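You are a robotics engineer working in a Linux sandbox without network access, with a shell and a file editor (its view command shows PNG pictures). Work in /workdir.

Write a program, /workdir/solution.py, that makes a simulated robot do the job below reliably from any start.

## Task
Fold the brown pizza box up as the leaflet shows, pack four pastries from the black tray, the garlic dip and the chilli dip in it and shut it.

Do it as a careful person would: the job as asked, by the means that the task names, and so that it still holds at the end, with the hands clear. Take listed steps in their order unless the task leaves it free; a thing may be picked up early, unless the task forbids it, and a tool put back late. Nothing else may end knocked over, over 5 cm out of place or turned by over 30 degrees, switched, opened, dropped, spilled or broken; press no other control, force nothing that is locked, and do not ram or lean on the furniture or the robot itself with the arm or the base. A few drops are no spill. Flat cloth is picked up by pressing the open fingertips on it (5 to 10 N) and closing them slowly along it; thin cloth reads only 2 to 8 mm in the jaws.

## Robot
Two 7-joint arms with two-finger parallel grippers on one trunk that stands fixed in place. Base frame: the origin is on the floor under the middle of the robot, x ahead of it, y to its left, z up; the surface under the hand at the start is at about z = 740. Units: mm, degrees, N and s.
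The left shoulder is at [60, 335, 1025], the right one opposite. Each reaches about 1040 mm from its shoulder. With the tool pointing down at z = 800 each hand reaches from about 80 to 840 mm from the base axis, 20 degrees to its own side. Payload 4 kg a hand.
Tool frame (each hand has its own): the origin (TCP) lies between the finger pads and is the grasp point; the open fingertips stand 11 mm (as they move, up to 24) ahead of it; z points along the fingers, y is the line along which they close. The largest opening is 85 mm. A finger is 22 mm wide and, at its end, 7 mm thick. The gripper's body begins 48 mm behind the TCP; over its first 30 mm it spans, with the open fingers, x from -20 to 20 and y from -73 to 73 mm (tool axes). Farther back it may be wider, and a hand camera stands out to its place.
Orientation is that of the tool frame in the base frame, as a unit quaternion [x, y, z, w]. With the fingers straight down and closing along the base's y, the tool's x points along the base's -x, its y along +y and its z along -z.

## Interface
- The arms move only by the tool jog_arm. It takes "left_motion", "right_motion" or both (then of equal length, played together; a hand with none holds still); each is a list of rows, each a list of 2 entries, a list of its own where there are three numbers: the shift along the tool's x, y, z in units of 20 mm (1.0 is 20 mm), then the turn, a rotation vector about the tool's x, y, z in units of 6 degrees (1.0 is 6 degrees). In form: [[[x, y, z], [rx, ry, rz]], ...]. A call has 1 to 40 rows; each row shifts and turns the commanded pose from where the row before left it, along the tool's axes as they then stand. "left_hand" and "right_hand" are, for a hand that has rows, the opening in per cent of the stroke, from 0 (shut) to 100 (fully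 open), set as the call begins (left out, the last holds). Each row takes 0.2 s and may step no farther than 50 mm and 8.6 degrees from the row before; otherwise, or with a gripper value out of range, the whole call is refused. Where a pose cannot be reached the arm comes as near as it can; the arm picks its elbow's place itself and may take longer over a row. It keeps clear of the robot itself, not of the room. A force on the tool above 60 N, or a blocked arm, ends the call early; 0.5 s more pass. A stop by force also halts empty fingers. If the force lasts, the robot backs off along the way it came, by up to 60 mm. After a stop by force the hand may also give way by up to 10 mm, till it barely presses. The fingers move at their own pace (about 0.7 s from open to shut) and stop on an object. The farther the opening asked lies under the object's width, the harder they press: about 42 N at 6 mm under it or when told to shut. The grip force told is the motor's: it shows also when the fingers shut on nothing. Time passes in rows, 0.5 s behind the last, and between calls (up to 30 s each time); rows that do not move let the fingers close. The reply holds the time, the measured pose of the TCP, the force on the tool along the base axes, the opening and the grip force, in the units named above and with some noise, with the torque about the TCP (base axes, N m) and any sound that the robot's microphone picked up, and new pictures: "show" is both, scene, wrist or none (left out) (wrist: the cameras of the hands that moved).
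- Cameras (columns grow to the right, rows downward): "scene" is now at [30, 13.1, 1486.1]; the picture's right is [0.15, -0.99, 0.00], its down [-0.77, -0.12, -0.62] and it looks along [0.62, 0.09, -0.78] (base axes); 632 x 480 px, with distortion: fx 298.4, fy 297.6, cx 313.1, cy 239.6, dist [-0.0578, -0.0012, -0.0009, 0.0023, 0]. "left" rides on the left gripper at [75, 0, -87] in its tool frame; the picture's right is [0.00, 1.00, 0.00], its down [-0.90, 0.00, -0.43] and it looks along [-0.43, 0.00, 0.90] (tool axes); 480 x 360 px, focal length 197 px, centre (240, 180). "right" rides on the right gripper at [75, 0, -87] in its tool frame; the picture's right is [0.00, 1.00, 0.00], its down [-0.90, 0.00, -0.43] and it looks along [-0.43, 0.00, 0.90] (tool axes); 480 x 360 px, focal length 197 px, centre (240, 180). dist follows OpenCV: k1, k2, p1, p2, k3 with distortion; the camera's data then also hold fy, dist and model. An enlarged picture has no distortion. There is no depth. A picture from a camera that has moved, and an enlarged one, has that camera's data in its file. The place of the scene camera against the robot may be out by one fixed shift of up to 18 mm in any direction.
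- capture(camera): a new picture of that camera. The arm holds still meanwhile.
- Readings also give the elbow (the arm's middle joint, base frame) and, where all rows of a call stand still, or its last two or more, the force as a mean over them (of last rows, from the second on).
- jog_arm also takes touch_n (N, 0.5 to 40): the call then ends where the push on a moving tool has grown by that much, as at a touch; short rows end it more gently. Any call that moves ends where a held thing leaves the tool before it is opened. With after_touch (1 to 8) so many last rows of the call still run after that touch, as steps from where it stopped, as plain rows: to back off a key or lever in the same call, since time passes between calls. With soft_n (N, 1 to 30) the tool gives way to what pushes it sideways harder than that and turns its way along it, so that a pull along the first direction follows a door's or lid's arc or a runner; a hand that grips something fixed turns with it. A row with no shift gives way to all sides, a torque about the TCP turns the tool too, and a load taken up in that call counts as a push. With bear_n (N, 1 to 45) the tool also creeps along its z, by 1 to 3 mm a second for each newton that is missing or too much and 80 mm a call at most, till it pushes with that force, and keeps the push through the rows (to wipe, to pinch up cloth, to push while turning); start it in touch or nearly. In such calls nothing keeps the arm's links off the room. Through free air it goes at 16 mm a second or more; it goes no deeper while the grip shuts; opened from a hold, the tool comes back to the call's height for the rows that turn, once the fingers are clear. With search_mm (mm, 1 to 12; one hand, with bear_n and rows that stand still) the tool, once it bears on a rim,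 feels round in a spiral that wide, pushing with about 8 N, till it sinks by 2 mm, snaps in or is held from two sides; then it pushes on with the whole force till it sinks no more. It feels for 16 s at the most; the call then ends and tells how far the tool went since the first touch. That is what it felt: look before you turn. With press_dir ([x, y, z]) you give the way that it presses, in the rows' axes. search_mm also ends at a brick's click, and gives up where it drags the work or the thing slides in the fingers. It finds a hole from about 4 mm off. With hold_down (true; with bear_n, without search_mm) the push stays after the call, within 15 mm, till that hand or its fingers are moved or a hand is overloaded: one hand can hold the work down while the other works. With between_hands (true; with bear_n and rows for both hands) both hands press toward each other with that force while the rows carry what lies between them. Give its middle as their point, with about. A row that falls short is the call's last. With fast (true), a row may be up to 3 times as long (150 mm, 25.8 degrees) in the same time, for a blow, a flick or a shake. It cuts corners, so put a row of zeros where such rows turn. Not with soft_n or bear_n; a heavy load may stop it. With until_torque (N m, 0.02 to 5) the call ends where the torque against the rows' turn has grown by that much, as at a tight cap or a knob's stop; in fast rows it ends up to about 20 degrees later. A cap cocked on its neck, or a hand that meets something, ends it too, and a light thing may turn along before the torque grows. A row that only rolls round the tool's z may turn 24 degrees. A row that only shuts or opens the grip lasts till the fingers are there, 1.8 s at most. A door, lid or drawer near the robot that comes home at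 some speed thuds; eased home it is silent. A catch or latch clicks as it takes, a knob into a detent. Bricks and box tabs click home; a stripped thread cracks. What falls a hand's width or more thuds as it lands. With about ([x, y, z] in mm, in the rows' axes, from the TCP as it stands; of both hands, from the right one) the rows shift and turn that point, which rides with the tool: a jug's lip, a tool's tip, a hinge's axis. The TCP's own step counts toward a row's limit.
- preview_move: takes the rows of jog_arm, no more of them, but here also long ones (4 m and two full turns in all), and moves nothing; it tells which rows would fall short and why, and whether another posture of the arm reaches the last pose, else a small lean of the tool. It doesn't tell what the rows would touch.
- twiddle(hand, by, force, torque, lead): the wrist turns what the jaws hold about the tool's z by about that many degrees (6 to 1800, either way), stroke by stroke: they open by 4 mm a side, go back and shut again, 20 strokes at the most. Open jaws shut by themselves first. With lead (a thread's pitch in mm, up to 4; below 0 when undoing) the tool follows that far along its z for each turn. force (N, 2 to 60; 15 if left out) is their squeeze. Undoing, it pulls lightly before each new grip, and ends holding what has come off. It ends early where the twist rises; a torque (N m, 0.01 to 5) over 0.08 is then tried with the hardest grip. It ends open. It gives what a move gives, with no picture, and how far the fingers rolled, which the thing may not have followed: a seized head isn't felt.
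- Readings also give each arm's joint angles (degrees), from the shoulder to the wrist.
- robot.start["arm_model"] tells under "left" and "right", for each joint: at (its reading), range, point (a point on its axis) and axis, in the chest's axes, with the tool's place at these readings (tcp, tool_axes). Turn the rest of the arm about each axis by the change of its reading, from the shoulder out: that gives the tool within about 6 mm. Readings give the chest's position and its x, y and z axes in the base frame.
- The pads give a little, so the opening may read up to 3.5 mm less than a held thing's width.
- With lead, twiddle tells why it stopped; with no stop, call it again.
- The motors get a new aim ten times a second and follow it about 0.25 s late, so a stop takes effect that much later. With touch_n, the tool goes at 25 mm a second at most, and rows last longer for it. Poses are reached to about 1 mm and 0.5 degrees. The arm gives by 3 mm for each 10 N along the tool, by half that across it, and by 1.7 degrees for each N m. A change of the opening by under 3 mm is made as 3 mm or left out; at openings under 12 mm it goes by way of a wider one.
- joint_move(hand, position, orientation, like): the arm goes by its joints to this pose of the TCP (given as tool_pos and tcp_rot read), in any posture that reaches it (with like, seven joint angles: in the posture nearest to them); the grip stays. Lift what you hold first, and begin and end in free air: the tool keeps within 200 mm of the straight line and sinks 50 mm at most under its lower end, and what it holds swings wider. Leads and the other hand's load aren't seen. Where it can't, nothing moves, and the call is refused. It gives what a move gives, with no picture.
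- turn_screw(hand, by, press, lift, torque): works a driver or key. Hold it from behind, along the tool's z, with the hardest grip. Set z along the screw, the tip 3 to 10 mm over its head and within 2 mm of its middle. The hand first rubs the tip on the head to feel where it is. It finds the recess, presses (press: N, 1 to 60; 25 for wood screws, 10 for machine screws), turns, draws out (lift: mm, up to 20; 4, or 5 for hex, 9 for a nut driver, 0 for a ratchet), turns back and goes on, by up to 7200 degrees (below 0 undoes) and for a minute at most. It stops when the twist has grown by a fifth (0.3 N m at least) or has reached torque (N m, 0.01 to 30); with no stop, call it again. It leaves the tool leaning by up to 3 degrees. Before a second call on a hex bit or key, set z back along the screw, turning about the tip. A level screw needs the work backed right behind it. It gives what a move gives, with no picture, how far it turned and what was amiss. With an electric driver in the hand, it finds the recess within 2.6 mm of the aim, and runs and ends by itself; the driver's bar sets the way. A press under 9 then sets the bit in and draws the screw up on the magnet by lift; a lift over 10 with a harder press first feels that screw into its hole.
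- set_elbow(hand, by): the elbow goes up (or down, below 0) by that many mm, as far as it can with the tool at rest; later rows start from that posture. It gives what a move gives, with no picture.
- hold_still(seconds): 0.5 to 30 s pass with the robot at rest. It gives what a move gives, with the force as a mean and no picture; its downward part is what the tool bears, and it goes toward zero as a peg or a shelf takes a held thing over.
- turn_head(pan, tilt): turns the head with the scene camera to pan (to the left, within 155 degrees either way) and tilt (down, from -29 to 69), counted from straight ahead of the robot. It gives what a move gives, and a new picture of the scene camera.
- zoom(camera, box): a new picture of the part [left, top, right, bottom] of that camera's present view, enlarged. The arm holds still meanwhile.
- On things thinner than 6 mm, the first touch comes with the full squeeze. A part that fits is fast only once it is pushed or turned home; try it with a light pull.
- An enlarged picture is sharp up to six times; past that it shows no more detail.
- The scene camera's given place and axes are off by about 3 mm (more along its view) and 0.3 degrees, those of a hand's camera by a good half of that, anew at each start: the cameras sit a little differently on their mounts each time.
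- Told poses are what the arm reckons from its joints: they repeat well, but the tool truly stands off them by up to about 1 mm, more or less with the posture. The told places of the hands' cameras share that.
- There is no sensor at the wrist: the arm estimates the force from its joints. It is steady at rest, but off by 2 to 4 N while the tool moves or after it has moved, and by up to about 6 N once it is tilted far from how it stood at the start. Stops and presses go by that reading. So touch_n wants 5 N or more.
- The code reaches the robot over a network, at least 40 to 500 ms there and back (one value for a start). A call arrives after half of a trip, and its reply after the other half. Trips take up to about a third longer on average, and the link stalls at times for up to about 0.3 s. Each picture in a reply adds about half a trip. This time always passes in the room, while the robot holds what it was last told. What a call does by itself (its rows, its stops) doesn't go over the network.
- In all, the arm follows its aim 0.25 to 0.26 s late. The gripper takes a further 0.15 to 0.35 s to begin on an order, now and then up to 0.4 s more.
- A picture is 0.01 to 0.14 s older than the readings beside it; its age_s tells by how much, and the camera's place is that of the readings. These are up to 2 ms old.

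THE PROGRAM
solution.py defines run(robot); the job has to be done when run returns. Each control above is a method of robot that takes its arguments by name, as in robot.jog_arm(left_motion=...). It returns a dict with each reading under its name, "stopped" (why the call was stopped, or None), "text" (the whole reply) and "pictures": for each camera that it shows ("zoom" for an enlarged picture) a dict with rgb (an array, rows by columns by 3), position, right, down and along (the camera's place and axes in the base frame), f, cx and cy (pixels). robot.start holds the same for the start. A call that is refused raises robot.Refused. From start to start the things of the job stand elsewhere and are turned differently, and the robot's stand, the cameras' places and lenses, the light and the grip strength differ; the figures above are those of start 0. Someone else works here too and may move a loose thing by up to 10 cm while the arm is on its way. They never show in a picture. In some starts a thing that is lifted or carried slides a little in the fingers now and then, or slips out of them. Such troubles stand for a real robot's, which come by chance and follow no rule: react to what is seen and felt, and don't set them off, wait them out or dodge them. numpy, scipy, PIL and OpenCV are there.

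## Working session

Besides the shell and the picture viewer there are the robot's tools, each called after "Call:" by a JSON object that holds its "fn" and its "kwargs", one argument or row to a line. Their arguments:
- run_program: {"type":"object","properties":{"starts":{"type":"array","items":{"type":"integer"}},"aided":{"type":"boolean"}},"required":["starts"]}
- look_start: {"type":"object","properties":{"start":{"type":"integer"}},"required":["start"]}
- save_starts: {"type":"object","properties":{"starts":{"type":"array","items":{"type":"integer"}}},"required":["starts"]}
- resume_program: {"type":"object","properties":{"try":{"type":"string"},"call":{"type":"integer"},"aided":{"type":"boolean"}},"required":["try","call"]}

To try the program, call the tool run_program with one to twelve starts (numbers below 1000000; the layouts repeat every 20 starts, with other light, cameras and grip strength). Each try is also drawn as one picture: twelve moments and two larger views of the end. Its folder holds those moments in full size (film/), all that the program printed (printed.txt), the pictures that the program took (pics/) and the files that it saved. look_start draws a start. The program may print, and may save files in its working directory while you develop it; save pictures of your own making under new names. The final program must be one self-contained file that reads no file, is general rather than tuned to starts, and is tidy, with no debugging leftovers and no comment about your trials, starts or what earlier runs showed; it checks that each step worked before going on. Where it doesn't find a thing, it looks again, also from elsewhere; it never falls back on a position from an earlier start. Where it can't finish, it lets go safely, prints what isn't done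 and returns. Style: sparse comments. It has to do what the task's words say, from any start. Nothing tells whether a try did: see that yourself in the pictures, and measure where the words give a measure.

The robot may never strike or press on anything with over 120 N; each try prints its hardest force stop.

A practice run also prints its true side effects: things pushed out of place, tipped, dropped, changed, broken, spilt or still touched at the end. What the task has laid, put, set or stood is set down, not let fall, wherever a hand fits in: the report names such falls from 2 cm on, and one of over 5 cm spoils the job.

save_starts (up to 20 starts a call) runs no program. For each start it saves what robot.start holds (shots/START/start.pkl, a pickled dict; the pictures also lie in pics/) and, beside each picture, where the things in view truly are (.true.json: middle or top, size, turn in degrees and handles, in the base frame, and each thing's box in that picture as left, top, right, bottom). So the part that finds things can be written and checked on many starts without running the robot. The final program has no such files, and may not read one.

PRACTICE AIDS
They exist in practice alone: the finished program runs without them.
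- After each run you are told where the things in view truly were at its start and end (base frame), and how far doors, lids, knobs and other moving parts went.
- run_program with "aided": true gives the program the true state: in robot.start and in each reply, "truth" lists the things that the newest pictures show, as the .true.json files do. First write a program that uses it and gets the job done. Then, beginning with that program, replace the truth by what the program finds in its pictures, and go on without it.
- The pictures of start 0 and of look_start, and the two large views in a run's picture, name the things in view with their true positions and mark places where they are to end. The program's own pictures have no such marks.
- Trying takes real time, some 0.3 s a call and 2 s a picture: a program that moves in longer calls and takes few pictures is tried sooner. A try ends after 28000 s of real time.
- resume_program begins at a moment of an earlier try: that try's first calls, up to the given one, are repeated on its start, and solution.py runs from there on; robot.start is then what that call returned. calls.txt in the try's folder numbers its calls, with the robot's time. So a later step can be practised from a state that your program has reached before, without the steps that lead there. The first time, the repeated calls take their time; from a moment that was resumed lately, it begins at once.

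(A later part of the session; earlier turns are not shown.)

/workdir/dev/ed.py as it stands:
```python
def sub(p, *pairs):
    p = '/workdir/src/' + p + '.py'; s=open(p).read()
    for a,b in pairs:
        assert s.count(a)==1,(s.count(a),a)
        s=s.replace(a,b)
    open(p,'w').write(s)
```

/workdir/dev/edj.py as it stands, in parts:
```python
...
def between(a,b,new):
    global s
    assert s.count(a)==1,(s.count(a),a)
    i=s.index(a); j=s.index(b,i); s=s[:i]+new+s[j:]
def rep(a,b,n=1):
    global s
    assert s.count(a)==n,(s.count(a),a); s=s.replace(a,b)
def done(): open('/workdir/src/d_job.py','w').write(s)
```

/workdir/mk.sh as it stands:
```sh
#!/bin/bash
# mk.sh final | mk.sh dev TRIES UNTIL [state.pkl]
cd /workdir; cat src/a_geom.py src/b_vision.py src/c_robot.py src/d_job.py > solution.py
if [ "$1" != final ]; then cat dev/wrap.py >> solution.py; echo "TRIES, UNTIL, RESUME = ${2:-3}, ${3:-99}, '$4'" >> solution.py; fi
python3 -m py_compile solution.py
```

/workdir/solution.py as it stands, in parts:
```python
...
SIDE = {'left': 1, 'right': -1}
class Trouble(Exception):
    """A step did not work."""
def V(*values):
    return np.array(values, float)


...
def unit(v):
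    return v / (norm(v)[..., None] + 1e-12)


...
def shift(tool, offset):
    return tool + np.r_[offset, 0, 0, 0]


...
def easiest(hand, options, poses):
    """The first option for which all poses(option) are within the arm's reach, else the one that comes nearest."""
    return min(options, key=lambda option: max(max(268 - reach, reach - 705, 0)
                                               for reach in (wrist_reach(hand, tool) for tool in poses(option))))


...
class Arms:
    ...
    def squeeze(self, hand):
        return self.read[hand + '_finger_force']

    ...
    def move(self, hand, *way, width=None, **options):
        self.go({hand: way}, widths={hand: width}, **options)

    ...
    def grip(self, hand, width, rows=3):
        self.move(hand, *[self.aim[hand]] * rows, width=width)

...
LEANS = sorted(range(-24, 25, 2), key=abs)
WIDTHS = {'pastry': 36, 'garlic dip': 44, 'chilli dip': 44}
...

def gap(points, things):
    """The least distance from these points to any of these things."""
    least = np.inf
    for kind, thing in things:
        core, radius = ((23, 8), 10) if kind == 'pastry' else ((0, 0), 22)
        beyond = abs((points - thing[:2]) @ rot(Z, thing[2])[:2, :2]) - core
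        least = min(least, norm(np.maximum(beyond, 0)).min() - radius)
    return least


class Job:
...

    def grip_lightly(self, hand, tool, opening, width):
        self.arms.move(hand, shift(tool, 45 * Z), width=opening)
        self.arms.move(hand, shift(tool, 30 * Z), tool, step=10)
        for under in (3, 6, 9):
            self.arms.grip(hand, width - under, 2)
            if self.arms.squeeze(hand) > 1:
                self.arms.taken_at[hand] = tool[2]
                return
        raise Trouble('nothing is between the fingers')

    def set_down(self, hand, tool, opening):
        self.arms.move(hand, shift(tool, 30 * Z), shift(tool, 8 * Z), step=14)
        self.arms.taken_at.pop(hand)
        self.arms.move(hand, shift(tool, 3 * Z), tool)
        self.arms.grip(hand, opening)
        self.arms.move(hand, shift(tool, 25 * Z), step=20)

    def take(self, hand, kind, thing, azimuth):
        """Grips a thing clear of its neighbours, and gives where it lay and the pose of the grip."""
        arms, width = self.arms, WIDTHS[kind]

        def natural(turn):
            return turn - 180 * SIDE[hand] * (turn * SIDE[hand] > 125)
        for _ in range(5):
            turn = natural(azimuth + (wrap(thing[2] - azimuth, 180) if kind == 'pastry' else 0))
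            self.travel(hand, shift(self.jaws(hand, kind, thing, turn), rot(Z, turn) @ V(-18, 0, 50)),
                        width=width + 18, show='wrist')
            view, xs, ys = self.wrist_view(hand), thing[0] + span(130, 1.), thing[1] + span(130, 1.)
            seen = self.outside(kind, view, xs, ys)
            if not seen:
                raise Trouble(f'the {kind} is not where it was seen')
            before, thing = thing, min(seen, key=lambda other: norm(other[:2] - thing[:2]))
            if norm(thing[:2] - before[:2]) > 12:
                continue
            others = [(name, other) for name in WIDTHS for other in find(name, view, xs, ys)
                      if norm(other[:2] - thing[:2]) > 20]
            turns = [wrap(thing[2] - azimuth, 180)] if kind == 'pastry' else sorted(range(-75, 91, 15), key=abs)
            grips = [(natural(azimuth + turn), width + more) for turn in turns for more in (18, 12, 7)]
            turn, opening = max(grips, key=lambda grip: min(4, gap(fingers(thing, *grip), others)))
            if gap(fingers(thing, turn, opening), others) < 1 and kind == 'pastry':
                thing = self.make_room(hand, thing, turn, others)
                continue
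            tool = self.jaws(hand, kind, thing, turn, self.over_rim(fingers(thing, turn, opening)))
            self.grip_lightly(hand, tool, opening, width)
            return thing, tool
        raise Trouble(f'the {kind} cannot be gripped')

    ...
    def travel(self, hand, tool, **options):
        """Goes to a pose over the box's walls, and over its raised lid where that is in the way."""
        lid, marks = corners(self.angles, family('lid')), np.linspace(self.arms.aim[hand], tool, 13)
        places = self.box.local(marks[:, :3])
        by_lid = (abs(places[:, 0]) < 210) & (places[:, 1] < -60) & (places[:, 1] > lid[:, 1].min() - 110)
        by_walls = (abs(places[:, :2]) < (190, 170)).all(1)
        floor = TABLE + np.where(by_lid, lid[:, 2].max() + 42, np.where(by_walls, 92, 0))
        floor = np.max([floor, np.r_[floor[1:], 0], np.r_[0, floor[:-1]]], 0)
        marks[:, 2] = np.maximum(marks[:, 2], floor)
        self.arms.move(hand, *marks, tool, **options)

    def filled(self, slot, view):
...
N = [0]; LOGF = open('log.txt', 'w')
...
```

```bash
cd /workdir
python3 - <<'E'
exec(open('/workdir/dev/edj.py').read())
between("    def grip_lightly(", "    def take(", '''    def grip_lightly(self, hand, tool, opening, width):
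        """Closes in one go to a little under the thing's width, which squeezes a pastry by about 4 N."""
        self.arms.move(hand, shift(tool, 45 * Z), width=opening)
        self.arms.move(hand, shift(tool, 30 * Z), tool, step=10)
        self.arms.grip(hand, width - (4.5 if width == WIDTHS['garlic dip'] else 5.5))
        self.arms.taken_at[hand] = tool[2]
        if self.arms.squeeze(hand) < .8:
            raise Trouble('nothing is between the fingers')

    def set_down(self, hand, tool, opening):
        self.arms.move(hand, shift(tool, 8 * Z), touch_n=8)
        self.arms.taken_at.pop(hand)
        self.arms.move(hand, shift(tool, 3 * Z), tool)
        self.arms.grip(hand, opening)
        self.arms.move(hand, shift(tool, 25 * Z), step=20)

''')
rep("""        self.arms.move(hand, *marks, tool, **options)
""", """        self.arms.move(hand, *[within_reach(hand, mark) for mark in marks], tool, **options)
""")
rep("""def gap(points, things):""", '''def within_reach(hand, tool):
    """The pose, leaning towards the shoulder or away from it if the arm needs that."""
    towards = np.r_[0, 0, 0, 0, unit(V(60, 335 * SIDE[hand]) - tool[:2])]
    return tool + towards * easiest(hand, LEANS, lambda lean: [tool + lean * towards])


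def gap(points, things):''')
done()
E
cat dev/edj.py; ./mk.sh dev 3 99 && grep -n "def grip_lightly" -A 20 solution.py | head -30
```

```text
exec(open('/workdir/dev/ed.py').read())
s=open('/workdir/src/d_job.py').read()
def between(a,b,new):
    global s
    assert s.count(a)==1,(s.count(a),a)
    i=s.index(a); j=s.index(b,i); s=s[:i]+new+s[j:]
def rep(a,b,n=1):
    global s
    assert s.count(a)==n,(s.count(a),a); s=s.replace(a,b)
def done(): open('/workdir/src/d_job.py','w').write(s)
1211:    def grip_lightly(self, hand, tool, opening, width):
1212-        """Closes in one go to a little under the thing's width, which squeezes a pastry by about 4 N."""
1213-        self.arms.move(hand, shift(tool, 45 * Z), width=opening)
1214-        self.arms.move(hand, shift(tool, 30 * Z), tool, step=10)
1215-        self.arms.grip(hand, width - (4.5 if width == WIDTHS['garlic dip'] else 5.5))
1216-        self.arms.taken_at[hand] = tool[2]
1217-        if self.arms.squeeze(hand) < .8:
1218-            raise Trouble('nothing is between the fingers')
1219-
1220-    def set_down(self, hand, tool, opening):
1221-        self.arms.move(hand, shift(tool, 8 * Z), touch_n=8)
1222-        self.arms.taken_at.pop(hand)
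1223-        self.arms.move(hand, shift(tool, 3 * Z), tool)
1224-        self.arms.grip(hand, opening)
1225-        self.arms.move(hand, shift(tool, 25 * Z), step=20)
1226-
1227-    def take(self, hand, kind, thing, azimuth):
1228-        """Grips a thing clear of its neighbours, and gives where it lay and the pose of the grip."""
1229-        arms, width = self.arms, WIDTHS[kind]
1230-
1231-        def natural(turn):
```

Call:
{"fn": "run_program", "kwargs": {
  "starts": [200,201,202,203,204,205,206,207,208,209],
  "aided": true
}}

```text
start 200: the program ran to its end; ended at 760 s after 347 calls; force stops 0; side effects: none; picture: runs/052_start200/film.png
truly, at the start (base frame, mm): brown pizza box middle [574.0, 121.0, 741.0], turned 174.0 degrees; pastry middle [722.0, 479.0, 755.0], turned 80.0 degrees; brown pizza box inside top [573.0, 120.0, 743.0], turned 174.0 degrees; pastry middle [587.0, 491.0, 755.0], turned 86.0 degrees; pastry middle [655.0, 485.0, 755.0], turned 83.0 degrees; pastry middle [519.0, 498.0, 755.0], turned 89.0 degrees; garlic dip middle [555.0, -332.0, 756.0], turned 104.0 degrees; chilli dip middle [643.0, -310.0, 756.0], turned 104.0 degrees; brown pizza box right back ear middle [437.0, 28.0, 741.0], turned to 0.0 degrees (shut 90.0, open 0.0); brown pizza box right lid wing middle [436.0, -79.0, 741.0], turned to 0.0 degrees (shut 90.0, open 0.0); black tray middle [621.0, 488.0, 745.0], turned 85.0 degrees; brown pizza box right side middle [447.0, 134.0, 741.0], turned to 0.0 degrees (shut 90.0, open 0.0); brown pizza box lid middle [553.0, -87.0, 741.0], turned to 0.0 degrees (shut 90.0, open 0.0); brown pizza box back wall middle [563.0, 14.0, 741.0], turned to -0.0 degrees (shut 90.0, open 0.0);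 brown pizza box lid flap middle [543.0, -184.0, 741.0], turned to 0.0 degrees (shut 90.0, open 0.0); brown pizza box inner wall middle [590.0, 285.0, 741.0], turned to -0.0 degrees (shut 90.0, open 0.0)
truly, at the end (base frame, mm): brown pizza box middle [501.0, 108.0, 741.0], turned 180.0 degrees; pastry middle [446.0, 74.0, 754.0], turned -1.0 degrees; brown pizza box inside top [501.0, 106.0, 743.0], turned 180.0 degrees; pastry middle [549.0, 133.0, 754.0], turned 90.0 degrees; pastry middle [502.0, 133.0, 754.0], turned 89.0 degrees; pastry middle [448.0, 133.0, 754.0], turned 89.0 degrees; brown pizza box wall top middle [501.0, 187.0, 793.0], turned to 87.3 degrees (shut 90.0, open 0.0); brown pizza box front wall middle [501.0, 190.0, 767.0], turned to 89.4 degrees (shut 90.0, open 0.0); white tray middle [599.0, -321.0, 745.0], turned 104.0 degrees; brown pizza box inner wall middle [501.0, 183.0, 768.0], turned to 91.8 degrees (shut 90.0, open 0.0); brown pizza box lid flap middle [501.0, 179.0, 765.0], turned to 87.8 degrees (shut 90.0, open 0.0); brown pizza box lid middle [501.0, 103.0, 789.0], turned to 92.4 degrees (shut 90.0, open 0.0); black tray middle [621.0, 488.0, 745.0], turned 85.0 degrees; brown pizza box right lid wing middle [406.0, 106.0, 770.0], turned to 95.7 degrees (shut 90.0, open 0.0); brown pizza box right side middle [399.0, 109.0, 767.0], turned to 90.1 degrees (shut 90.0, open 0.0); brown pizza box left lid wing middle [595.0, 105.0, 770.0], turned to 97.5 degrees (shut 90.0, open 0.0)
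truly, parts that move: brown pizza box right back ear turns from 90 (shut) to 0 (open) degrees: 0 at the start, -62.2 to 150.2 on the way, 89.6 at the end; brown pizza box right lid wing turns from 90 (shut) to 0 (open) degrees: 0 at the start, -0.1 to 161.4 on the way, 95.7 at the end; brown pizza box right side turns from 90 (shut) to 0 (open) degrees: 0 at the start, 0 to 155.8 on the way, 90.1 at the end; brown pizza box lid turns from 90 (shut) to 0 (open) degrees: 0 at the start, -1.1 to 92.4 on the way, 92.4 at the end; brown pizza box back wall turns from 90 (shut) to 0 (open) degrees: -0 at the start, -0.1 to 90.9 on the way, 90 at the end; brown pizza box lid flap turns from 90 (shut) to 0 (open) degrees: 0 at the start, 0 to 119.6 on the way, 87.8 at the end; brown pizza box inner wall turns from 90 (shut) to 0 (open) degrees: -0 at the start, -0 to 108.8 on the way, 91.8 at the end; brown pizza box right front ear turns from 90 (shut) to 0 (open) degrees: -0 at the start, -62.3 to 128.9 on the way, 89.6 at the end
DONE 760.2

start 201: the program ran to its end; ended at 788 s after 353 calls; force stops 0; side effects: none; picture: runs/052_start201/film.png
truly, at the start (base frame, mm): brown pizza box middle [455.0, -43.0, 741.0], turned -179.0 degrees; pastry middle [435.0, 349.0, 755.0], turned -111.0 degrees; brown pizza box inside top [455.0, -45.0, 743.0], turned -179.0 degrees; pastry middle [631.0, 293.0, 755.0], turned -102.0 degrees; pastry middle [566.0, 312.0, 755.0], turned -105.0 degrees; pastry middle [500.0, 330.0, 755.0], turned -108.0 degrees; garlic dip middle [498.0, -479.0, 756.0], turned 131.0 degrees; chilli dip middle [566.0, -419.0, 756.0], turned 131.0 degrees; brown pizza box lid middle [458.0, -253.0, 741.0], turned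 to 0.0 degrees (shut 90.0, open 0.0); brown pizza box back wall middle [457.0, -151.0, 741.0], turned to -0.0 degrees (shut 90.0, open 0.0); brown pizza box left lid wing middle [574.0, -255.0, 741.0], turned to 0.0 degrees (shut 90.0, open 0.0); brown pizza box left back ear middle [583.0, -149.0, 741.0], turned to 0.0 degrees (shut 90.0, open 0.0); brown pizza box lid flap middle [459.0, -350.0, 741.0], turned to 0.0 degrees (shut 90.0, open 0.0); brown pizza box right lid wing middle [341.0, -257.0, 741.0], turned to 0.0 degrees (shut 90.0, open 0.0); brown pizza box right back ear middle [330.0, -152.0, 741.0], turned to 0.0 degrees (shut 90.0, open 0.0); brown pizza box left side middle [583.0, -42.0, 741.0], turned to 0.0 degrees (shut 90.0, open 0.0)
truly, at the end (base frame, mm): brown pizza box middle [444.0, -38.0, 741.0], turned 179.0 degrees; pastry middle [386.0, -69.0, 754.0], turned 179.0 degrees; brown pizza box inside top [444.0, -40.0, 743.0], turned 179.0 degrees; pastry middle [493.0, -12.0, 754.0], turned -91.0 degrees; pastry middle [443.0, -10.0, 754.0], turned -91.0 degrees; pastry middle [392.0, -11.0, 754.0], turned -91.0 degrees; brown pizza box wall top middle [445.0, 40.0, 793.0], turned to 86.9 degrees (shut 90.0, open 0.0); white tray middle [532.0, -449.0, 745.0], turned 131.0 degrees; brown pizza box front wall middle [445.0, 44.0, 767.0], turned to 89.4 degrees (shut 90.0, open 0.0); brown pizza box inner wall middle [445.0, 37.0, 768.0], turned to 92.3 degrees (shut 90.0, open 0.0); brown pizza box lid flap middle [445.0, 32.0, 770.0], turned to 86.8 degrees (shut 90.0, open 0.0); black tray middle [533.0, 321.0, 745.0], turned -106.0 degrees; brown pizza box lid middle [444.0, -45.0, 792.0], turned to 92.9 degrees (shut 90.0, open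 0.0); brown pizza box right lid wing middle [349.0, -41.0, 772.0], turned to 96.5 degrees (shut 90.0, open 0.0); brown pizza box left lid wing middle [539.0, -43.0, 772.0], turned to 96.1 degrees (shut 90.0, open 0.0); brown pizza box right side middle [342.0, -37.0, 767.0], turned to 90.0 degrees (shut 90.0, open 0.0)
truly, parts that move: brown pizza box lid turns from 90 (shut) to 0 (open) degrees: 0 at the start, -0.8 to 92.9 on the way, 92.9 at the end; brown pizza box back wall turns from 90 (shut) to 0 (open) degrees: -0 at the start, -0.2 to 90.8 on the way, 87.6 at the end; brown pizza box left lid wing turns from 90 (shut) to 0 (open) degrees: 0 at the start, 0 to 161.6 on the way, 96.1 at the end; brown pizza box left back ear turns from 90 (shut) to 0 (open) degrees: 0 at the start, -66.4 to 148.3 on the way, 89.5 at the end; brown pizza box lid flap turns from 90 (shut) to 0 (open) degrees: 0 at the start, 0 to 121.3 on the way, 86.8 at the end; brown pizza box right lid wing turns from 90 (shut) to 0 (open) degrees: 0 at the start, -0.2 to 162.9 on the way, 96.5 at the end; brown pizza box right back ear turns from 90 (shut) to 0 (open) degrees: 0 at the start, -57.9 to 147.9 on the way, 89.5 at the end; brown pizza box left side turns from 90 (shut) to 0 (open) degrees: 0 at the start, 0 to 157.1 on the way, 90.1 at the end
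TROUBLE #251 stopped in row 2 (left hand): the held thing left the tool; the commanded pose is now the measured one ['pack:1313', 'rise:564', 'move:561']
DONE 787.4

start 202: the program ran to its end; ended at 798 s after 342 calls; force stops 0; side effects: none; picture: runs/052_start202/film.png
truly, at the start (base frame, mm): brown pizza box middle [448.0, -27.0, 741.0], turned -180.0 degrees; pastry middle [636.0, 313.0, 755.0], turned -76.0 degrees; brown pizza box inside top [448.0, -28.0, 743.0], turned -180.0 degrees; pastry middle [569.0, 300.0, 755.0], turned -79.0 degrees; pastry middle [502.0, 288.0, 755.0], turned -82.0 degrees; pastry middle [435.0, 276.0, 755.0], turned -85.0 degrees; garlic dip middle [561.0, -423.0, 756.0], turned 97.0 degrees; chilli dip middle [650.0, -411.0, 756.0], turned 97.0 degrees; black tray middle [535.0, 294.0, 745.0], turned -80.0 degrees; brown pizza box inner wall middle [448.0, 138.0, 741.0], turned to -0.0 degrees (shut 90.0, open 0.0); brown pizza box wall top middle [448.0, 109.0, 741.0], turned to -0.0 degrees (shut 90.0, open 0.0); brown pizza box front wall middle [448.0, 81.0, 741.0], turned to -0.0 degrees (shut 90.0, open 0.0); brown pizza box left front ear middle [575.0, 81.0, 741.0], turned to -0.0 degrees (shut 90.0, open 0.0); brown pizza box left back ear middle [576.0, -133.0, 741.0], turned to 0.0 degrees (shut 90.0, open 0.0); brown pizza box back wall middle [449.0, -134.0, 741.0], turned to -0.0 degrees (shut 90.0, open 0.0); brown pizza box left lid wing middle [566.0, -239.0, 741.0], turned to 0.0 degrees (shut 90.0, open 0.0)
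truly, at the end (base frame, mm): brown pizza box middle [485.0, -36.0, 741.0], turned 179.0 degrees; pastry middle [426.0, -69.0, 754.0], turned -1.0 degrees; brown pizza box inside top [485.0, -37.0, 743.0], turned 179.0 degrees; pastry middle [534.0, -10.0, 754.0], turned -91.0 degrees; pastry middle [484.0, -9.0, 754.0], turned -91.0 degrees; pastry middle [431.0, -9.0, 754.0], turned -90.0 degrees; brown pizza box wall top middle [485.0, 43.0, 793.0], turned to 87.7 degrees (shut 90.0, open 0.0); brown pizza box front wall middle [485.0, 46.0, 767.0], turned to 89.4 degrees (shut 90.0, open 0.0); brown pizza box inner wall middle [485.0, 39.0, 768.0], turned to 91.5 degrees (shut 90.0, open 0.0); brown pizza box lid flap middle [485.0, 35.0, 765.0], turned to 87.7 degrees (shut 90.0, open 0.0); white tray middle [606.0, -417.0, 745.0], turned 97.0 degrees; black tray middle [535.0, 294.0, 745.0], turned -80.0 degrees; brown pizza box lid middle [485.0, -41.0, 789.0], turned to 92.5 degrees (shut 90.0, open 0.0); brown pizza box right lid wing middle [390.0, -37.0, 770.0], turned to 95.8 degrees (shut 90.0, open 0.0); brown pizza box right side middle [383.0, -35.0, 767.0], turned to 89.5 degrees (shut 90.0, open 0.0); brown pizza box left lid wing middle [579.0, -39.0, 770.0], turned to 97.4 degrees (shut 90.0, open 0.0)
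truly, parts that move: brown pizza box inner wall turns from 90 (shut) to 0 (open) degrees: -0 at the start, -0 to 109.3 on the way, 91.5 at the end; brown pizza box wall top turns from 90 (shut) to 0 (open) degrees: -0 at the start, -0.2 to 96.5 on the way, 87.7 at the end; brown pizza box front wall turns from 90 (shut) to 0 (open) degrees: -0 at the start, -1.8 to 90.5 on the way, 89.4 at the end; brown pizza box left front ear turns from 90 (shut) to 0 (open) degrees: -0 at the start, -66.1 to 125.3 on the way, 89.6 at the end; brown pizza box left back ear turns from 90 (shut) to 0 (open) degrees: 0 at the start, -66.1 to 149.1 on the way, 89.6 at the end; brown pizza box back wall turns from 90 (shut) to 0 (open) degrees: -0 at the start, -0 to 91.1 on the way, 90 at the end; brown pizza box left lid wing turns from 90 (shut) to 0 (open) degrees: 0 at the start, 0 to 164.2 on the way, 97.4 at the end; brown pizza box lid turns from 90 (shut) to 0 (open) degrees: 0 at the start, -1.3 to 92.5 on the way, 92.5 at the end
DONE 797.9

start 203: the program ran to its end; ended at 846 s after 362 calls; force stops 0; side effects: none; picture: runs/052_start203/film.png
truly, at the start (base frame, mm): brown pizza box middle [456.0, 93.0, 741.0], turned 152.0 degrees; pastry middle [604.0, 424.0, 755.0], turned 80.0 degrees; brown pizza box inside top [455.0, 91.0, 743.0], turned 152.0 degrees; pastry middle [536.0, 430.0, 755.0], turned 83.0 degrees; pastry middle [469.0, 437.0, 755.0], turned 86.0 degrees; pastry middle [401.0, 443.0, 755.0], turned 89.0 degrees; garlic dip middle [578.0, -416.0, 756.0], turned 177.0 degrees; chilli dip middle [582.0, -326.0, 756.0], turned 177.0 degrees; brown pizza box left back ear middle [518.0, -61.0, 741.0], turned to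 0.0 degrees (shut 90.0, open 0.0); brown pizza box back wall middle [405.0, -2.0, 741.0], turned to -0.0 degrees (shut 90.0, open 0.0); brown pizza box left lid wing middle [459.0, -149.0, 741.0], turned to 0.0 degrees (shut 90.0, open 0.0); brown pizza box lid middle [357.0, -92.0, 741.0], turned to -0.0 degrees (shut 90.0, open 0.0); brown pizza box left side middle [568.0, 33.0, 741.0], turned to 0.0 degrees (shut 90.0, open 0.0); black tray middle [503.0, 433.0, 745.0], turned 85.0 degrees; brown pizza box lid flap middle [312.0, -178.0, 741.0], turned to 0.0 degrees (shut 90.0, open 0.0); brown pizza box right back ear middle [293.0, 58.0, 741.0], turned to 0.0 degrees (shut 90.0, open 0.0)
truly, at the end (base frame, mm): brown pizza box middle [485.0, 95.0, 741.0], turned -180.0 degrees; pastry middle [429.0, 64.0, 754.0], turned -1.0 degrees; brown pizza box inside top [485.0, 93.0, 743.0], turned -180.0 degrees; pastry middle [536.0, 122.0, 754.0], turned 90.0 degrees; pastry middle [485.0, 124.0, 754.0], turned 90.0 degrees; pastry middle [434.0, 123.0, 754.0], turned 89.0 degrees; brown pizza box wall top middle [484.0, 173.0, 793.0], turned to 86.7 degrees (shut 90.0, open 0.0); brown pizza box front wall middle [484.0, 177.0, 767.0], turned to 89.4 degrees (shut 90.0, open 0.0); brown pizza box inner wall middle [484.0, 169.0, 768.0], turned to 92.5 degrees (shut 90.0, open 0.0); white tray middle [580.0, -371.0, 745.0], turned 177.0 degrees; brown pizza box lid flap middle [484.0, 165.0, 765.0], turned to 85.0 degrees (shut 90.0, open 0.0); black tray middle [503.0, 433.0, 745.0], turned 85.0 degrees; brown pizza box lid middle [485.0, 88.0, 789.0], turned to 94.8 degrees (shut 90.0, open 0.0); brown pizza box left side middle [586.0, 95.0, 767.0], turned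 to 90.4 degrees (shut 90.0, open 0.0); brown pizza box left lid wing middle [579.0, 90.0, 770.0], turned to 96.7 degrees (shut 90.0, open 0.0); brown pizza box right side middle [383.0, 94.0, 767.0], turned to 90.2 degrees (shut 90.0, open 0.0)
truly, parts that move: brown pizza box left back ear turns from 90 (shut) to 0 (open) degrees: 0 at the start, -64.2 to 153.3 on the way, 89.5 at the end; brown pizza box back wall turns from 90 (shut) to 0 (open) degrees: -0 at the start, -0 to 91.2 on the way, 87.7 at the end; brown pizza box left lid wing turns from 90 (shut) to 0 (open) degrees: 0 at the start, 0 to 163.5 on the way, 96.7 at the end; brown pizza box lid turns from 90 (shut) to 0 (open) degrees: -0 at the start, -1.3 to 94.8 on the way, 94.8 at the end; brown pizza box left side turns from 90 (shut) to 0 (open) degrees: 0 at the start, 0 to 156.4 on the way, 90.4 at the end; brown pizza box lid flap turns from 90 (shut) to 0 (open) degrees: 0 at the start, 0 to 117.1 on the way, 85 at the end; brown pizza box right back ear turns from 90 (shut) to 0 (open) degrees: 0 at the start, -65.4 to 149.1 on the way, 89.5 at the end; brown pizza box right lid wing turns from 90 (shut) to 0 (open) degrees: 0 at the start, -0.6 to 160.4 on the way, 94.8 at the end
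DONE 845.9

start 204: the program ran to its end; ended at 764 s after 348 calls; force stops 0; side effects: none; picture: runs/052_start204/film.png
truly, at the start (base frame, mm): brown pizza box middle [380.0, 108.0, 741.0], turned 177.0 degrees; pastry middle [428.0, 487.0, 755.0], turned 165.0 degrees; brown pizza box inside top [380.0, 106.0, 743.0], turned 177.0 degrees; pastry middle [443.0, 554.0, 755.0], turned 162.0 degrees; pastry middle [413.0, 421.0, 755.0], turned 168.0 degrees; pastry middle [398.0, 355.0, 755.0], turned 171.0 degrees; garlic dip middle [468.0, -323.0, 756.0], turned -17.0 degrees; chilli dip middle [442.0, -410.0, 756.0], turned -17.0 degrees; black tray middle [421.0, 454.0, 745.0], turned 167.0 degrees; brown pizza box back wall middle [375.0, 1.0, 741.0], turned to -0.0 degrees (shut 90.0, open 0.0); brown pizza box lid middle [370.0, -101.0, 741.0], turned to 0.0 degrees (shut 90.0, open 0.0); brown pizza box left back ear middle [502.0, -5.0, 741.0], turned to 0.0 degrees (shut 90.0, open 0.0); brown pizza box right back ear middle [248.0, 7.0, 741.0], turned to 0.0 degrees (shut 90.0, open 0.0); brown pizza box left side middle [507.0, 102.0, 741.0], turned to 0.0 degrees (shut 90.0, open 0.0); brown pizza box right side middle [253.0, 113.0, 741.0], turned to -0.0 degrees (shut 90.0, open 0.0); brown pizza box left lid wing middle [486.0, -110.0, 741.0], turned to 0.0 degrees (shut 90.0, open 0.0)
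truly, at the end (base frame, mm): brown pizza box middle [474.0, 139.0, 741.0], turned 179.0 degrees; pastry middle [418.0, 108.0, 754.0], turned 179.0 degrees; brown pizza box inside top [474.0, 138.0, 743.0], turned 179.0 degrees; pastry middle [526.0, 167.0, 754.0], turned -91.0 degrees; pastry middle [476.0, 166.0, 754.0], turned -92.0 degrees; pastry middle [424.0, 167.0, 754.0], turned -91.0 degrees; brown pizza box wall top middle [475.0, 218.0, 793.0], turned to 87.1 degrees (shut 90.0, open 0.0); brown pizza box front wall middle [475.0, 221.0, 767.0], turned to 89.4 degrees (shut 90.0, open 0.0); white tray middle [455.0, -366.0, 745.0], turned -17.0 degrees; brown pizza box inner wall middle [475.0, 214.0, 768.0], turned to 92.1 degrees (shut 90.0, open 0.0); brown pizza box lid flap middle [475.0, 209.0, 765.0], turned to 85.0 degrees (shut 90.0, open 0.0); black tray middle [421.0, 454.0, 745.0], turned 167.0 degrees; brown pizza box lid middle [474.0, 132.0, 789.0], turned to 94.8 degrees (shut 90.0, open 0.0); brown pizza box right side middle [373.0, 140.0, 767.0], turned to 90.4 degrees (shut 90.0, open 0.0); brown pizza box right lid wing middle [379.0, 136.0, 769.0], turned to 94.3 degrees (shut 90.0, open 0.0); brown pizza box left side middle [576.0, 138.0, 767.0], turned to 90.1 degrees (shut 90.0, open 0.0)
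truly, parts that move: brown pizza box back wall turns from 90 (shut) to 0 (open) degrees: -0 at the start, -0 to 90.7 on the way, 87.7 at the end; brown pizza box lid turns from 90 (shut) to 0 (open) degrees: 0 at the start, -1.2 to 94.8 on the way, 94.8 at the end; brown pizza box left back ear turns from 90 (shut) to 0 (open) degrees: 0 at the start, -66.7 to 148.9 on the way, 89.5 at the end; brown pizza box right back ear turns from 90 (shut) to 0 (open) degrees: 0 at the start, -61.7 to 149.7 on the way, 89.5 at the end; brown pizza box left side turns from 90 (shut) to 0 (open) degrees: 0 at the start, 0 to 157.2 on the way, 90.1 at the end; brown pizza box right side turns from 90 (shut) to 0 (open) degrees: -0 at the start, -5.1 to 155.6 on the way, 90.4 at the end; brown pizza box left lid wing turns from 90 (shut) to 0 (open) degrees: 0 at the start, -0.1 to 165.1 on the way, 97.9 at the end; brown pizza box right lid wing turns from 90 (shut) to 0 (open) degrees: 0 at the start, 0 to 159.1 on the way, 94.3 at the end
DONE 763.7

start 205: the program ran to its end; ended at 747 s after 314 calls; force stops 0; side effects: none; picture: runs/052_start205/film.png
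truly, at the start (base frame, mm): brown pizza box middle [531.0, 106.0, 741.0], turned 179.0 degrees; pastry middle [529.0, 489.0, 755.0], turned -123.0 degrees; brown pizza box inside top [531.0, 105.0, 743.0], turned 179.0 degrees; pastry middle [590.0, 458.0, 755.0], turned -120.0 degrees; pastry middle [710.0, 395.0, 755.0], turned -114.0 degrees; pastry middle [650.0, 426.0, 755.0], turned -117.0 degrees; garlic dip middle [652.0, -370.0, 756.0], turned -105.0 degrees; chilli dip middle [565.0, -347.0, 756.0], turned -105.0 degrees; brown pizza box inner wall middle [534.0, 271.0, 741.0], turned to -0.0 degrees (shut 90.0, open 0.0); brown pizza box right lid wing middle [411.0, -104.0, 741.0], turned to 0.0 degrees (shut 90.0, open 0.0); brown pizza box right back ear middle [402.0, 2.0, 741.0], turned to 0.0 degrees (shut 90.0, open 0.0); brown pizza box lid middle [527.0, -103.0, 741.0], turned to 0.0 degrees (shut 90.0, open 0.0); black tray middle [620.0, 442.0, 745.0], turned -118.0 degrees; brown pizza box back wall middle [529.0, -1.0, 741.0], turned to -0.0 degrees (shut 90.0, open 0.0); brown pizza box wall top middle [533.0, 242.0, 741.0], turned to -0.0 degrees (shut 90.0, open 0.0); brown pizza box front wall middle [533.0, 214.0, 741.0], turned to -0.0 degrees (shut 90.0, open 0.0)
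truly, at the end (base frame, mm): brown pizza box middle [507.0, 80.0, 741.0], turned -177.0 degrees; pastry middle [454.0, 44.0, 754.0], turned -178.0 degrees; brown pizza box inside top [507.0, 78.0, 743.0], turned -177.0 degrees; pastry middle [558.0, 108.0, 754.0], turned -88.0 degrees; pastry middle [505.0, 105.0, 754.0], turned -89.0 degrees; pastry middle [590.0, 458.0, 755.0], turned -120.0 degrees; garlic dip middle [653.0, -372.0, 756.0], turned -105.0 degrees; chilli dip middle [566.0, -349.0, 756.0], turned -105.0 degrees
truly, parts that move: brown pizza box inner wall turns from 90 (shut) to 0 (open) degrees: -0 at the start, -0 to 109 on the way, 92 at the end; brown pizza box right lid wing turns from 90 (shut) to 0 (open) degrees: 0 at the start, 0 to 164.3 on the way, 97.8 at the end; brown pizza box right back ear turns from 90 (shut) to 0 (open) degrees: 0 at the start, -61.9 to 146 on the way, 85.5 at the end; brown pizza box lid turns from 90 (shut) to 0 (open) degrees: 0 at the start, -1.1 to 7.5 on the way, 3.2 at the end; brown pizza box back wall turns from 90 (shut) to 0 (open) degrees: -0 at the start, -0 to 90.8 on the way, 36.5 at the end; brown pizza box wall top turns from 90 (shut) to 0 (open) degrees: -0 at the start, -0.1 to 96.6 on the way, 87.2 at the end; brown pizza box front wall turns from 90 (shut) to 0 (open) degrees: -0 at the start, -1.9 to 90.5 on the way, 89.4 at the end; brown pizza box lid flap turns from 90 (shut) to 0 (open) degrees: 0 at the start, -0.4 to 114 on the way, 62.5 at the end
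TROUBLE #220 the flap stands at 44 degrees ['lid_panel:1179', 'demand:770']
TROUBLE #298 no pastry was found ['pack:1301', 'seek:1197']
TROUBLE #306 no pastry was found ['pack:1301', 'seek:1197']
TROUBLE #314 no pastry was found ['pack:1301', 'seek:1197']
FAILED pack a pastry no pastry was found

start 206: the program ran to its end; ended at 877 s after 353 calls; force stops 0; side effects: none; picture: runs/052_start206/film.png
truly, at the start (base frame, mm): brown pizza box middle [531.0, 15.0, 741.0], turned -168.0 degrees; pastry middle [595.0, 335.0, 755.0], turned 61.0 degrees; brown pizza box inside top [531.0, 14.0, 743.0], turned -168.0 degrees; pastry middle [534.0, 366.0, 755.0], turned 64.0 degrees; pastry middle [474.0, 397.0, 755.0], turned 67.0 degrees; pastry middle [655.0, 304.0, 755.0], turned 58.0 degrees; garlic dip middle [607.0, -493.0, 756.0], turned -136.0 degrees; chilli dip middle [544.0, -428.0, 756.0], turned -136.0 degrees; brown pizza box inner wall middle [498.0, 176.0, 741.0], turned to -0.0 degrees (shut 90.0, open 0.0); brown pizza box wall top middle [504.0, 149.0, 741.0], turned to -0.0 degrees (shut 90.0, open 0.0); brown pizza box front wall middle [509.0, 120.0, 741.0], turned to -0.0 degrees (shut 90.0, open 0.0); brown pizza box right back ear middle [428.0, -115.0, 741.0], turned to 0.0 degrees (shut 90.0, open 0.0); black tray middle [564.0, 350.0, 745.0], turned 63.0 degrees; brown pizza box left front ear middle [634.0, 146.0, 741.0], turned to -0.0 degrees (shut 90.0, open 0.0); brown pizza box right lid wing middle [459.0, -216.0, 741.0], turned to 0.0 degrees (shut 90.0, open 0.0); brown pizza box right front ear middle [385.0, 95.0, 741.0], turned to -0.0 degrees (shut 90.0, open 0.0)
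truly, at the end (base frame, mm): brown pizza box middle [502.0, 13.0, 741.0], turned -180.0 degrees; pastry middle [444.0, -21.0, 754.0], turned 0.0 degrees; brown pizza box inside top [502.0, 11.0, 743.0], turned -180.0 degrees; pastry middle [552.0, 41.0, 754.0], turned 90.0 degrees; pastry middle [501.0, 41.0, 754.0], turned 90.0 degrees; pastry middle [450.0, 40.0, 754.0], turned 90.0 degrees; brown pizza box wall top middle [501.0, 91.0, 793.0], turned to 87.3 degrees (shut 90.0, open 0.0); white tray middle [575.0, -460.0, 745.0], turned -136.0 degrees; brown pizza box front wall middle [501.0, 94.0, 767.0], turned to 89.4 degrees (shut 90.0, open 0.0); brown pizza box inner wall middle [501.0, 87.0, 768.0], turned to 91.9 degrees (shut 90.0, open 0.0); brown pizza box lid flap middle [501.0, 83.0, 766.0], turned to 85.6 degrees (shut 90.0, open 0.0); black tray middle [564.0, 350.0, 745.0], turned 63.0 degrees; brown pizza box lid middle [502.0, 6.0, 790.0], turned to 94.2 degrees (shut 90.0, open 0.0); brown pizza box right lid wing middle [407.0, 7.0, 770.0], turned to 97.0 degrees (shut 90.0, open 0.0); brown pizza box right side middle [400.0, 12.0, 767.0], turned to 90.1 degrees (shut 90.0, open 0.0); brown pizza box left lid wing middle [596.0, 9.0, 770.0], turned to 97.0 degrees (shut 90.0, open 0.0)
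truly, parts that move: brown pizza box inner wall turns from 90 (shut) to 0 (open) degrees: -0 at the start, -0 to 108.9 on the way, 91.9 at the end; brown pizza box wall top turns from 90 (shut) to 0 (open) degrees: -0 at the start, -0.2 to 96.9 on the way, 87.3 at the end; brown pizza box front wall turns from 90 (shut) to 0 (open) degrees: -0 at the start, -1.9 to 90.5 on the way, 89.4 at the end; brown pizza box right back ear turns from 90 (shut) to 0 (open) degrees: 0 at the start, -59 to 146.9 on the way, 89.5 at the end; brown pizza box left front ear turns from 90 (shut) to 0 (open) degrees: -0 at the start, -68.5 to 126.6 on the way, 89.6 at the end; brown pizza box right lid wing turns from 90 (shut) to 0 (open) degrees: 0 at the start, 0 to 164.4 on the way, 97 at the end; brown pizza box right front ear turns from 90 (shut) to 0 (open) degrees: -0 at the start, -59.1 to 128.4 on the way, 89.6 at the end; brown pizza box back wall turns from 90 (shut) to 0 (open) degrees: -0 at the start, -0.1 to 90.8 on the way, 87.7 at the end
DONE 875.8

start 207: the program ran to its end; ended at 891 s after 341 calls; force stops 0; side effects: none; picture: runs/052_start207/film.png
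truly, at the start (base frame, mm): brown pizza box middle [550.0, 150.0, 741.0], turned -171.0 degrees; pastry middle [637.0, 494.0, 755.0], turned -68.0 degrees; brown pizza box inside top [550.0, 148.0, 743.0], turned -171.0 degrees; pastry middle [508.0, 453.0, 755.0], turned -74.0 degrees; pastry middle [443.0, 432.0, 755.0], turned -77.0 degrees; pastry middle [572.0, 473.0, 755.0], turned -71.0 degrees; garlic dip middle [603.0, -270.0, 756.0], turned 2.0 degrees; chilli dip middle [607.0, -360.0, 756.0], turned 2.0 degrees; brown pizza box right back ear middle [441.0, 25.0, 741.0], turned to 0.0 degrees (shut 90.0, open 0.0); brown pizza box right lid wing middle [467.0, -78.0, 741.0], turned to 0.0 degrees (shut 90.0, open 0.0); brown pizza box right side middle [425.0, 130.0, 741.0], turned to 0.0 degrees (shut 90.0, open 0.0); brown pizza box back wall middle [567.0, 44.0, 741.0], turned to -0.0 degrees (shut 90.0, open 0.0); brown pizza box lid middle [582.0, -57.0, 741.0], turned to 0.0 degrees (shut 90.0, open 0.0); black tray middle [540.0, 463.0, 745.0], turned -72.0 degrees; brown pizza box inner wall middle [525.0, 312.0, 741.0], turned to -0.0 degrees (shut 90.0, open 0.0); brown pizza box lid flap middle [597.0, -153.0, 741.0], turned to 0.0 degrees (shut 90.0, open 0.0)
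truly, at the end (base frame, mm): brown pizza box middle [505.0, 141.0, 741.0], turned -180.0 degrees; pastry middle [453.0, 110.0, 754.0], turned 0.0 degrees; brown pizza box inside top [505.0, 139.0, 743.0], turned -180.0 degrees; pastry middle [556.0, 171.0, 754.0], turned -90.0 degrees; pastry middle [504.0, 170.0, 754.0], turned -91.0 degrees; pastry middle [453.0, 169.0, 754.0], turned -91.0 degrees; brown pizza box wall top middle [505.0, 219.0, 793.0], turned to 86.7 degrees (shut 90.0, open 0.0); brown pizza box front wall middle [505.0, 223.0, 767.0], turned to 89.4 degrees (shut 90.0, open 0.0); brown pizza box inner wall middle [505.0, 216.0, 768.0], turned to 92.5 degrees (shut 90.0, open 0.0); brown pizza box lid flap middle [505.0, 211.0, 770.0], turned to 86.9 degrees (shut 90.0, open 0.0); white tray middle [605.0, -315.0, 745.0], turned 2.0 degrees; black tray middle [540.0, 463.0, 745.0], turned -72.0 degrees; brown pizza box lid middle [505.0, 134.0, 792.0], turned to 92.8 degrees (shut 90.0, open 0.0); brown pizza box right lid wing middle [410.0, 137.0, 772.0], turned to 96.6 degrees (shut 90.0, open 0.0); brown pizza box right side middle [404.0, 141.0, 767.0], turned to 90.4 degrees (shut 90.0, open 0.0); brown pizza box left lid wing middle [599.0, 137.0, 773.0], turned to 98.1 degrees (shut 90.0, open 0.0)
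truly, parts that move: brown pizza box right back ear turns from 90 (shut) to 0 (open) degrees: 0 at the start, -63.5 to 146.9 on the way, 89.5 at the end; brown pizza box right lid wing turns from 90 (shut) to 0 (open) degrees: 0 at the start, 0 to 162.4 on the way, 96.6 at the end; brown pizza box right side turns from 90 (shut) to 0 (open) degrees: 0 at the start, 0 to 156.5 on the way, 90.4 at the end; brown pizza box back wall turns from 90 (shut) to 0 (open) degrees: -0 at the start, -0.2 to 90.7 on the way, 87.6 at the end; brown pizza box lid turns from 90 (shut) to 0 (open) degrees: 0 at the start, -0.5 to 92.8 on the way, 92.8 at the end; brown pizza box inner wall turns from 90 (shut) to 0 (open) degrees: -0 at the start, -0 to 109.5 on the way, 92.5 at the end; brown pizza box lid flap turns from 90 (shut) to 0 (open) degrees: 0 at the start, 0 to 120.5 on the way, 86.9 at the end; brown pizza box right front ear turns from 90 (shut) to 0 (open) degrees: -0 at the start, -64.5 to 128.5 on the way, 89.6 at the end
DONE 890.1

start 208: the program ran to its end; ended at 851 s after 348 calls; force stops 0; side effects: none; picture: runs/052_start208/film.png
truly, at the start (base frame, mm): brown pizza box middle [461.0, 86.0, 741.0], turned -178.0 degrees; pastry middle [567.0, 383.0, 755.0], turned -85.0 degrees; brown pizza box inside top [461.0, 84.0, 743.0], turned -178.0 degrees; pastry middle [635.0, 388.0, 755.0], turned -82.0 degrees; pastry middle [431.0, 373.0, 755.0], turned -91.0 degrees; pastry middle [499.0, 378.0, 755.0], turned -88.0 degrees; garlic dip middle [662.0, -343.0, 756.0], turned -107.0 degrees; chilli dip middle [576.0, -318.0, 756.0], turned -107.0 degrees; black tray middle [533.0, 380.0, 745.0], turned -86.0 degrees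; brown pizza box right back ear middle [337.0, -24.0, 741.0], turned to 0.0 degrees (shut 90.0, open 0.0); brown pizza box inner wall middle [457.0, 250.0, 741.0], turned to -0.0 degrees (shut 90.0, open 0.0); brown pizza box right lid wing middle [351.0, -130.0, 741.0], turned to 0.0 degrees (shut 90.0, open 0.0); brown pizza box back wall middle [464.0, -21.0, 741.0], turned to -0.0 degrees (shut 90.0, open 0.0); brown pizza box wall top middle [458.0, 222.0, 741.0], turned to -0.0 degrees (shut 90.0, open 0.0); brown pizza box lid middle [467.0, -123.0, 741.0], turned to 0.0 degrees (shut 90.0, open 0.0); brown pizza box right side middle [334.0, 82.0, 741.0], turned to 0.0 degrees (shut 90.0, open 0.0)
truly, at the end (base frame, mm): brown pizza box middle [479.0, 95.0, 741.0], turned -179.0 degrees; pastry middle [429.0, 61.0, 754.0], turned -179.0 degrees; brown pizza box inside top [480.0, 93.0, 743.0], turned -179.0 degrees; pastry middle [530.0, 121.0, 754.0], turned -90.0 degrees; pastry middle [481.0, 121.0, 754.0], turned -89.0 degrees; pastry middle [429.0, 121.0, 754.0], turned -90.0 degrees; brown pizza box wall top middle [479.0, 174.0, 793.0], turned to 87.1 degrees (shut 90.0, open 0.0); black tray middle [533.0, 380.0, 745.0], turned -86.0 degrees; brown pizza box front wall middle [479.0, 177.0, 767.0], turned to 89.4 degrees (shut 90.0, open 0.0); brown pizza box inner wall middle [479.0, 170.0, 768.0], turned to 92.1 degrees (shut 90.0, open 0.0); brown pizza box lid flap middle [479.0, 165.0, 765.0], turned to 85.0 degrees (shut 90.0, open 0.0); white tray middle [619.0, -331.0, 745.0], turned -107.0 degrees; brown pizza box lid middle [480.0, 88.0, 789.0], turned to 94.8 degrees (shut 90.0, open 0.0); brown pizza box right side middle [378.0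, 94.0, 767.0], turned to 90.0 degrees (shut 90.0, open 0.0); brown pizza box left side middle [581.0, 96.0, 767.0], turned to 90.2 degrees (shut 90.0, open 0.0); brown pizza box left lid wing middle [574.0, 91.0, 770.0], turned to 96.9 degrees (shut 90.0, open 0.0)
truly, parts that move: brown pizza box right back ear turns from 90 (shut) to 0 (open) degrees: 0 at the start, -64.3 to 147.7 on the way, 89.5 at the end; brown pizza box inner wall turns from 90 (shut) to 0 (open) degrees: -0 at the start, -0 to 109 on the way, 92.1 at the end; brown pizza box right lid wing turns from 90 (shut) to 0 (open) degrees: 0 at the start, 0 to 162.3 on the way, 96.2 at the end; brown pizza box back wall turns from 90 (shut) to 0 (open) degrees: -0 at the start, -0 to 90.8 on the way, 87.7 at the end; brown pizza box wall top turns from 90 (shut) to 0 (open) degrees: -0 at the start, -0.3 to 97.6 on the way, 87.1 at the end; brown pizza box lid turns from 90 (shut) to 0 (open) degrees: 0 at the start, -1.1 to 94.8 on the way, 94.8 at the end; brown pizza box right side turns from 90 (shut) to 0 (open) degrees: 0 at the start, 0 to 157 on the way, 90 at the end; brown pizza box lid flap turns from 90 (shut) to 0 (open) degrees: 0 at the start, 0 to 120.9 on the way, 85 at the end
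DONE 850.2

start 209: the program ran to its end; ended at 358 s after 146 calls; force stops 0; side effects: none; picture: runs/052_start209/film.png
truly, at the start (base frame, mm): brown pizza box middle [380.0, 114.0, 741.0], turned -178.0 degrees; pastry middle [503.0, 427.0, 755.0], turned -88.0 degrees; brown pizza box inside top [380.0, 112.0, 743.0], turned -178.0 degrees; pastry middle [299.0, 433.0, 755.0], turned -97.0 degrees; pastry middle [367.0, 431.0, 755.0], turned -94.0 degrees; pastry middle [435.0, 429.0, 755.0], turned -91.0 degrees; garlic dip middle [491.0, -279.0, 756.0], turned -47.0 degrees; chilli dip middle [426.0, -341.0, 756.0], turned -47.0 degrees; brown pizza box back wall middle [384.0, 6.0, 741.0], turned to -0.0 degrees (shut 90.0, open 0.0); brown pizza box lid middle [388.0, -96.0, 741.0], turned to 0.0 degrees (shut 90.0, open 0.0); brown pizza box right back ear middle [257.0, 2.0, 741.0], turned to 0.0 degrees (shut 90.0, open 0.0); brown pizza box left back ear middle [511.0, 11.0, 741.0], turned to 0.0 degrees (shut 90.0, open 0.0); brown pizza box right lid wing middle [271.0, -103.0, 741.0], turned to 0.0 degrees (shut 90.0, open 0.0); brown pizza box left lid wing middle [504.0, -95.0, 741.0], turned to 0.0 degrees (shut 90.0, open 0.0); brown pizza box right side middle [253.0, 109.0, 741.0], turned to 0.0 degrees (shut 90.0, open 0.0); brown pizza box lid flap middle [391.0, -193.0, 741.0], turned to 0.0 degrees (shut 90.0, open 0.0)
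truly, at the end (base frame, mm): brown pizza box middle [424.0, 111.0, 741.0], turned -179.0 degrees; pastry middle [503.0, 427.0, 755.0], turned -88.0 degrees; brown pizza box inside top [424.0, 109.0, 743.0], turned -179.0 degrees; pastry middle [299.0, 433.0, 755.0], turned -97.0 degrees; pastry middle [367.0, 431.0, 755.0], turned -94.0 degrees; pastry middle [435.0, 429.0, 755.0], turned -91.0 degrees; garlic dip middle [493.0, -290.0, 756.0], turned -49.0 degrees; chilli dip middle [424.0, -349.0, 756.0], turned -49.0 degrees; brown pizza box right side middle [323.0, 109.0, 767.0], turned to 90.3 degrees (shut 90.0, open 0.0); brown pizza box right front ear middle [351.0, 189.0, 767.0], turned to 87.5 degrees (shut 90.0, open 0.0); brown pizza box right back ear middle [352.0, 30.0, 767.0], turned to 87.3 degrees (shut 90.0, open 0.0); black tray middle [401.0, 430.0, 745.0], turned -92.0 degrees; brown pizza box inner wall middle [422.0, 206.0, 804.0], turned to 41.1 degrees (shut 90.0, open 0.0); brown pizza box wall top middle [422.0, 225.0, 784.0], turned to 48.4 degrees (shut 90.0, open 0.0); brown pizza box front wall middle [422.0, 209.0, 761.0], turned to 49.6 degrees (shut 90.0, open 0.0); brown pizza box back wall middle [426.0, 4.0, 742.0], turned to 0.9 degrees (shut 90.0, open 0.0)
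truly, parts that move: brown pizza box back wall turns from 90 (shut) to 0 (open) degrees: -0 at the start, -0.8 to 15.3 on the way, 0.9 at the end; brown pizza box lid turns from 90 (shut) to 0 (open) degrees: 0 at the start, -0.7 to 0 on the way, -0.6 at the end; brown pizza box right back ear turns from 90 (shut) to 0 (open) degrees: 0 at the start, -63.4 to 151.6 on the way, 87.3 at the end; brown pizza box left back ear turns from 90 (shut) to 0 (open) degrees: 0 at the start, -67 to 147.3 on the way, 84.3 at the end; brown pizza box right lid wing turns from 90 (shut) to 0 (open) degrees: 0 at the start, 0 to 1.4 on the way, 1.4 at the end; brown pizza box left lid wing turns from 90 (shut) to 0 (open) degrees: 0 at the start, 0 to 0.1 on the way, 0.1 at the end; brown pizza box right side turns from 90 (shut) to 0 (open) degrees: 0 at the start, -5.3 to 156.7 on the way, 90.3 at the end; brown pizza box lid flap turns from 90 (shut) to 0 (open) degrees: 0 at the start, 0 to 0 on the way, 0 at the end
TROUBLE #126 the inner wall does not close ['front_wall:1028']
TROUBLE #134 the box was not found ['front_wall:998', 'pinch:793', 'hover:776']
TROUBLE #142 the box was not found ['front_wall:998', 'pinch:793', 'hover:776']
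FAILED fold the front wall the box was not found
```

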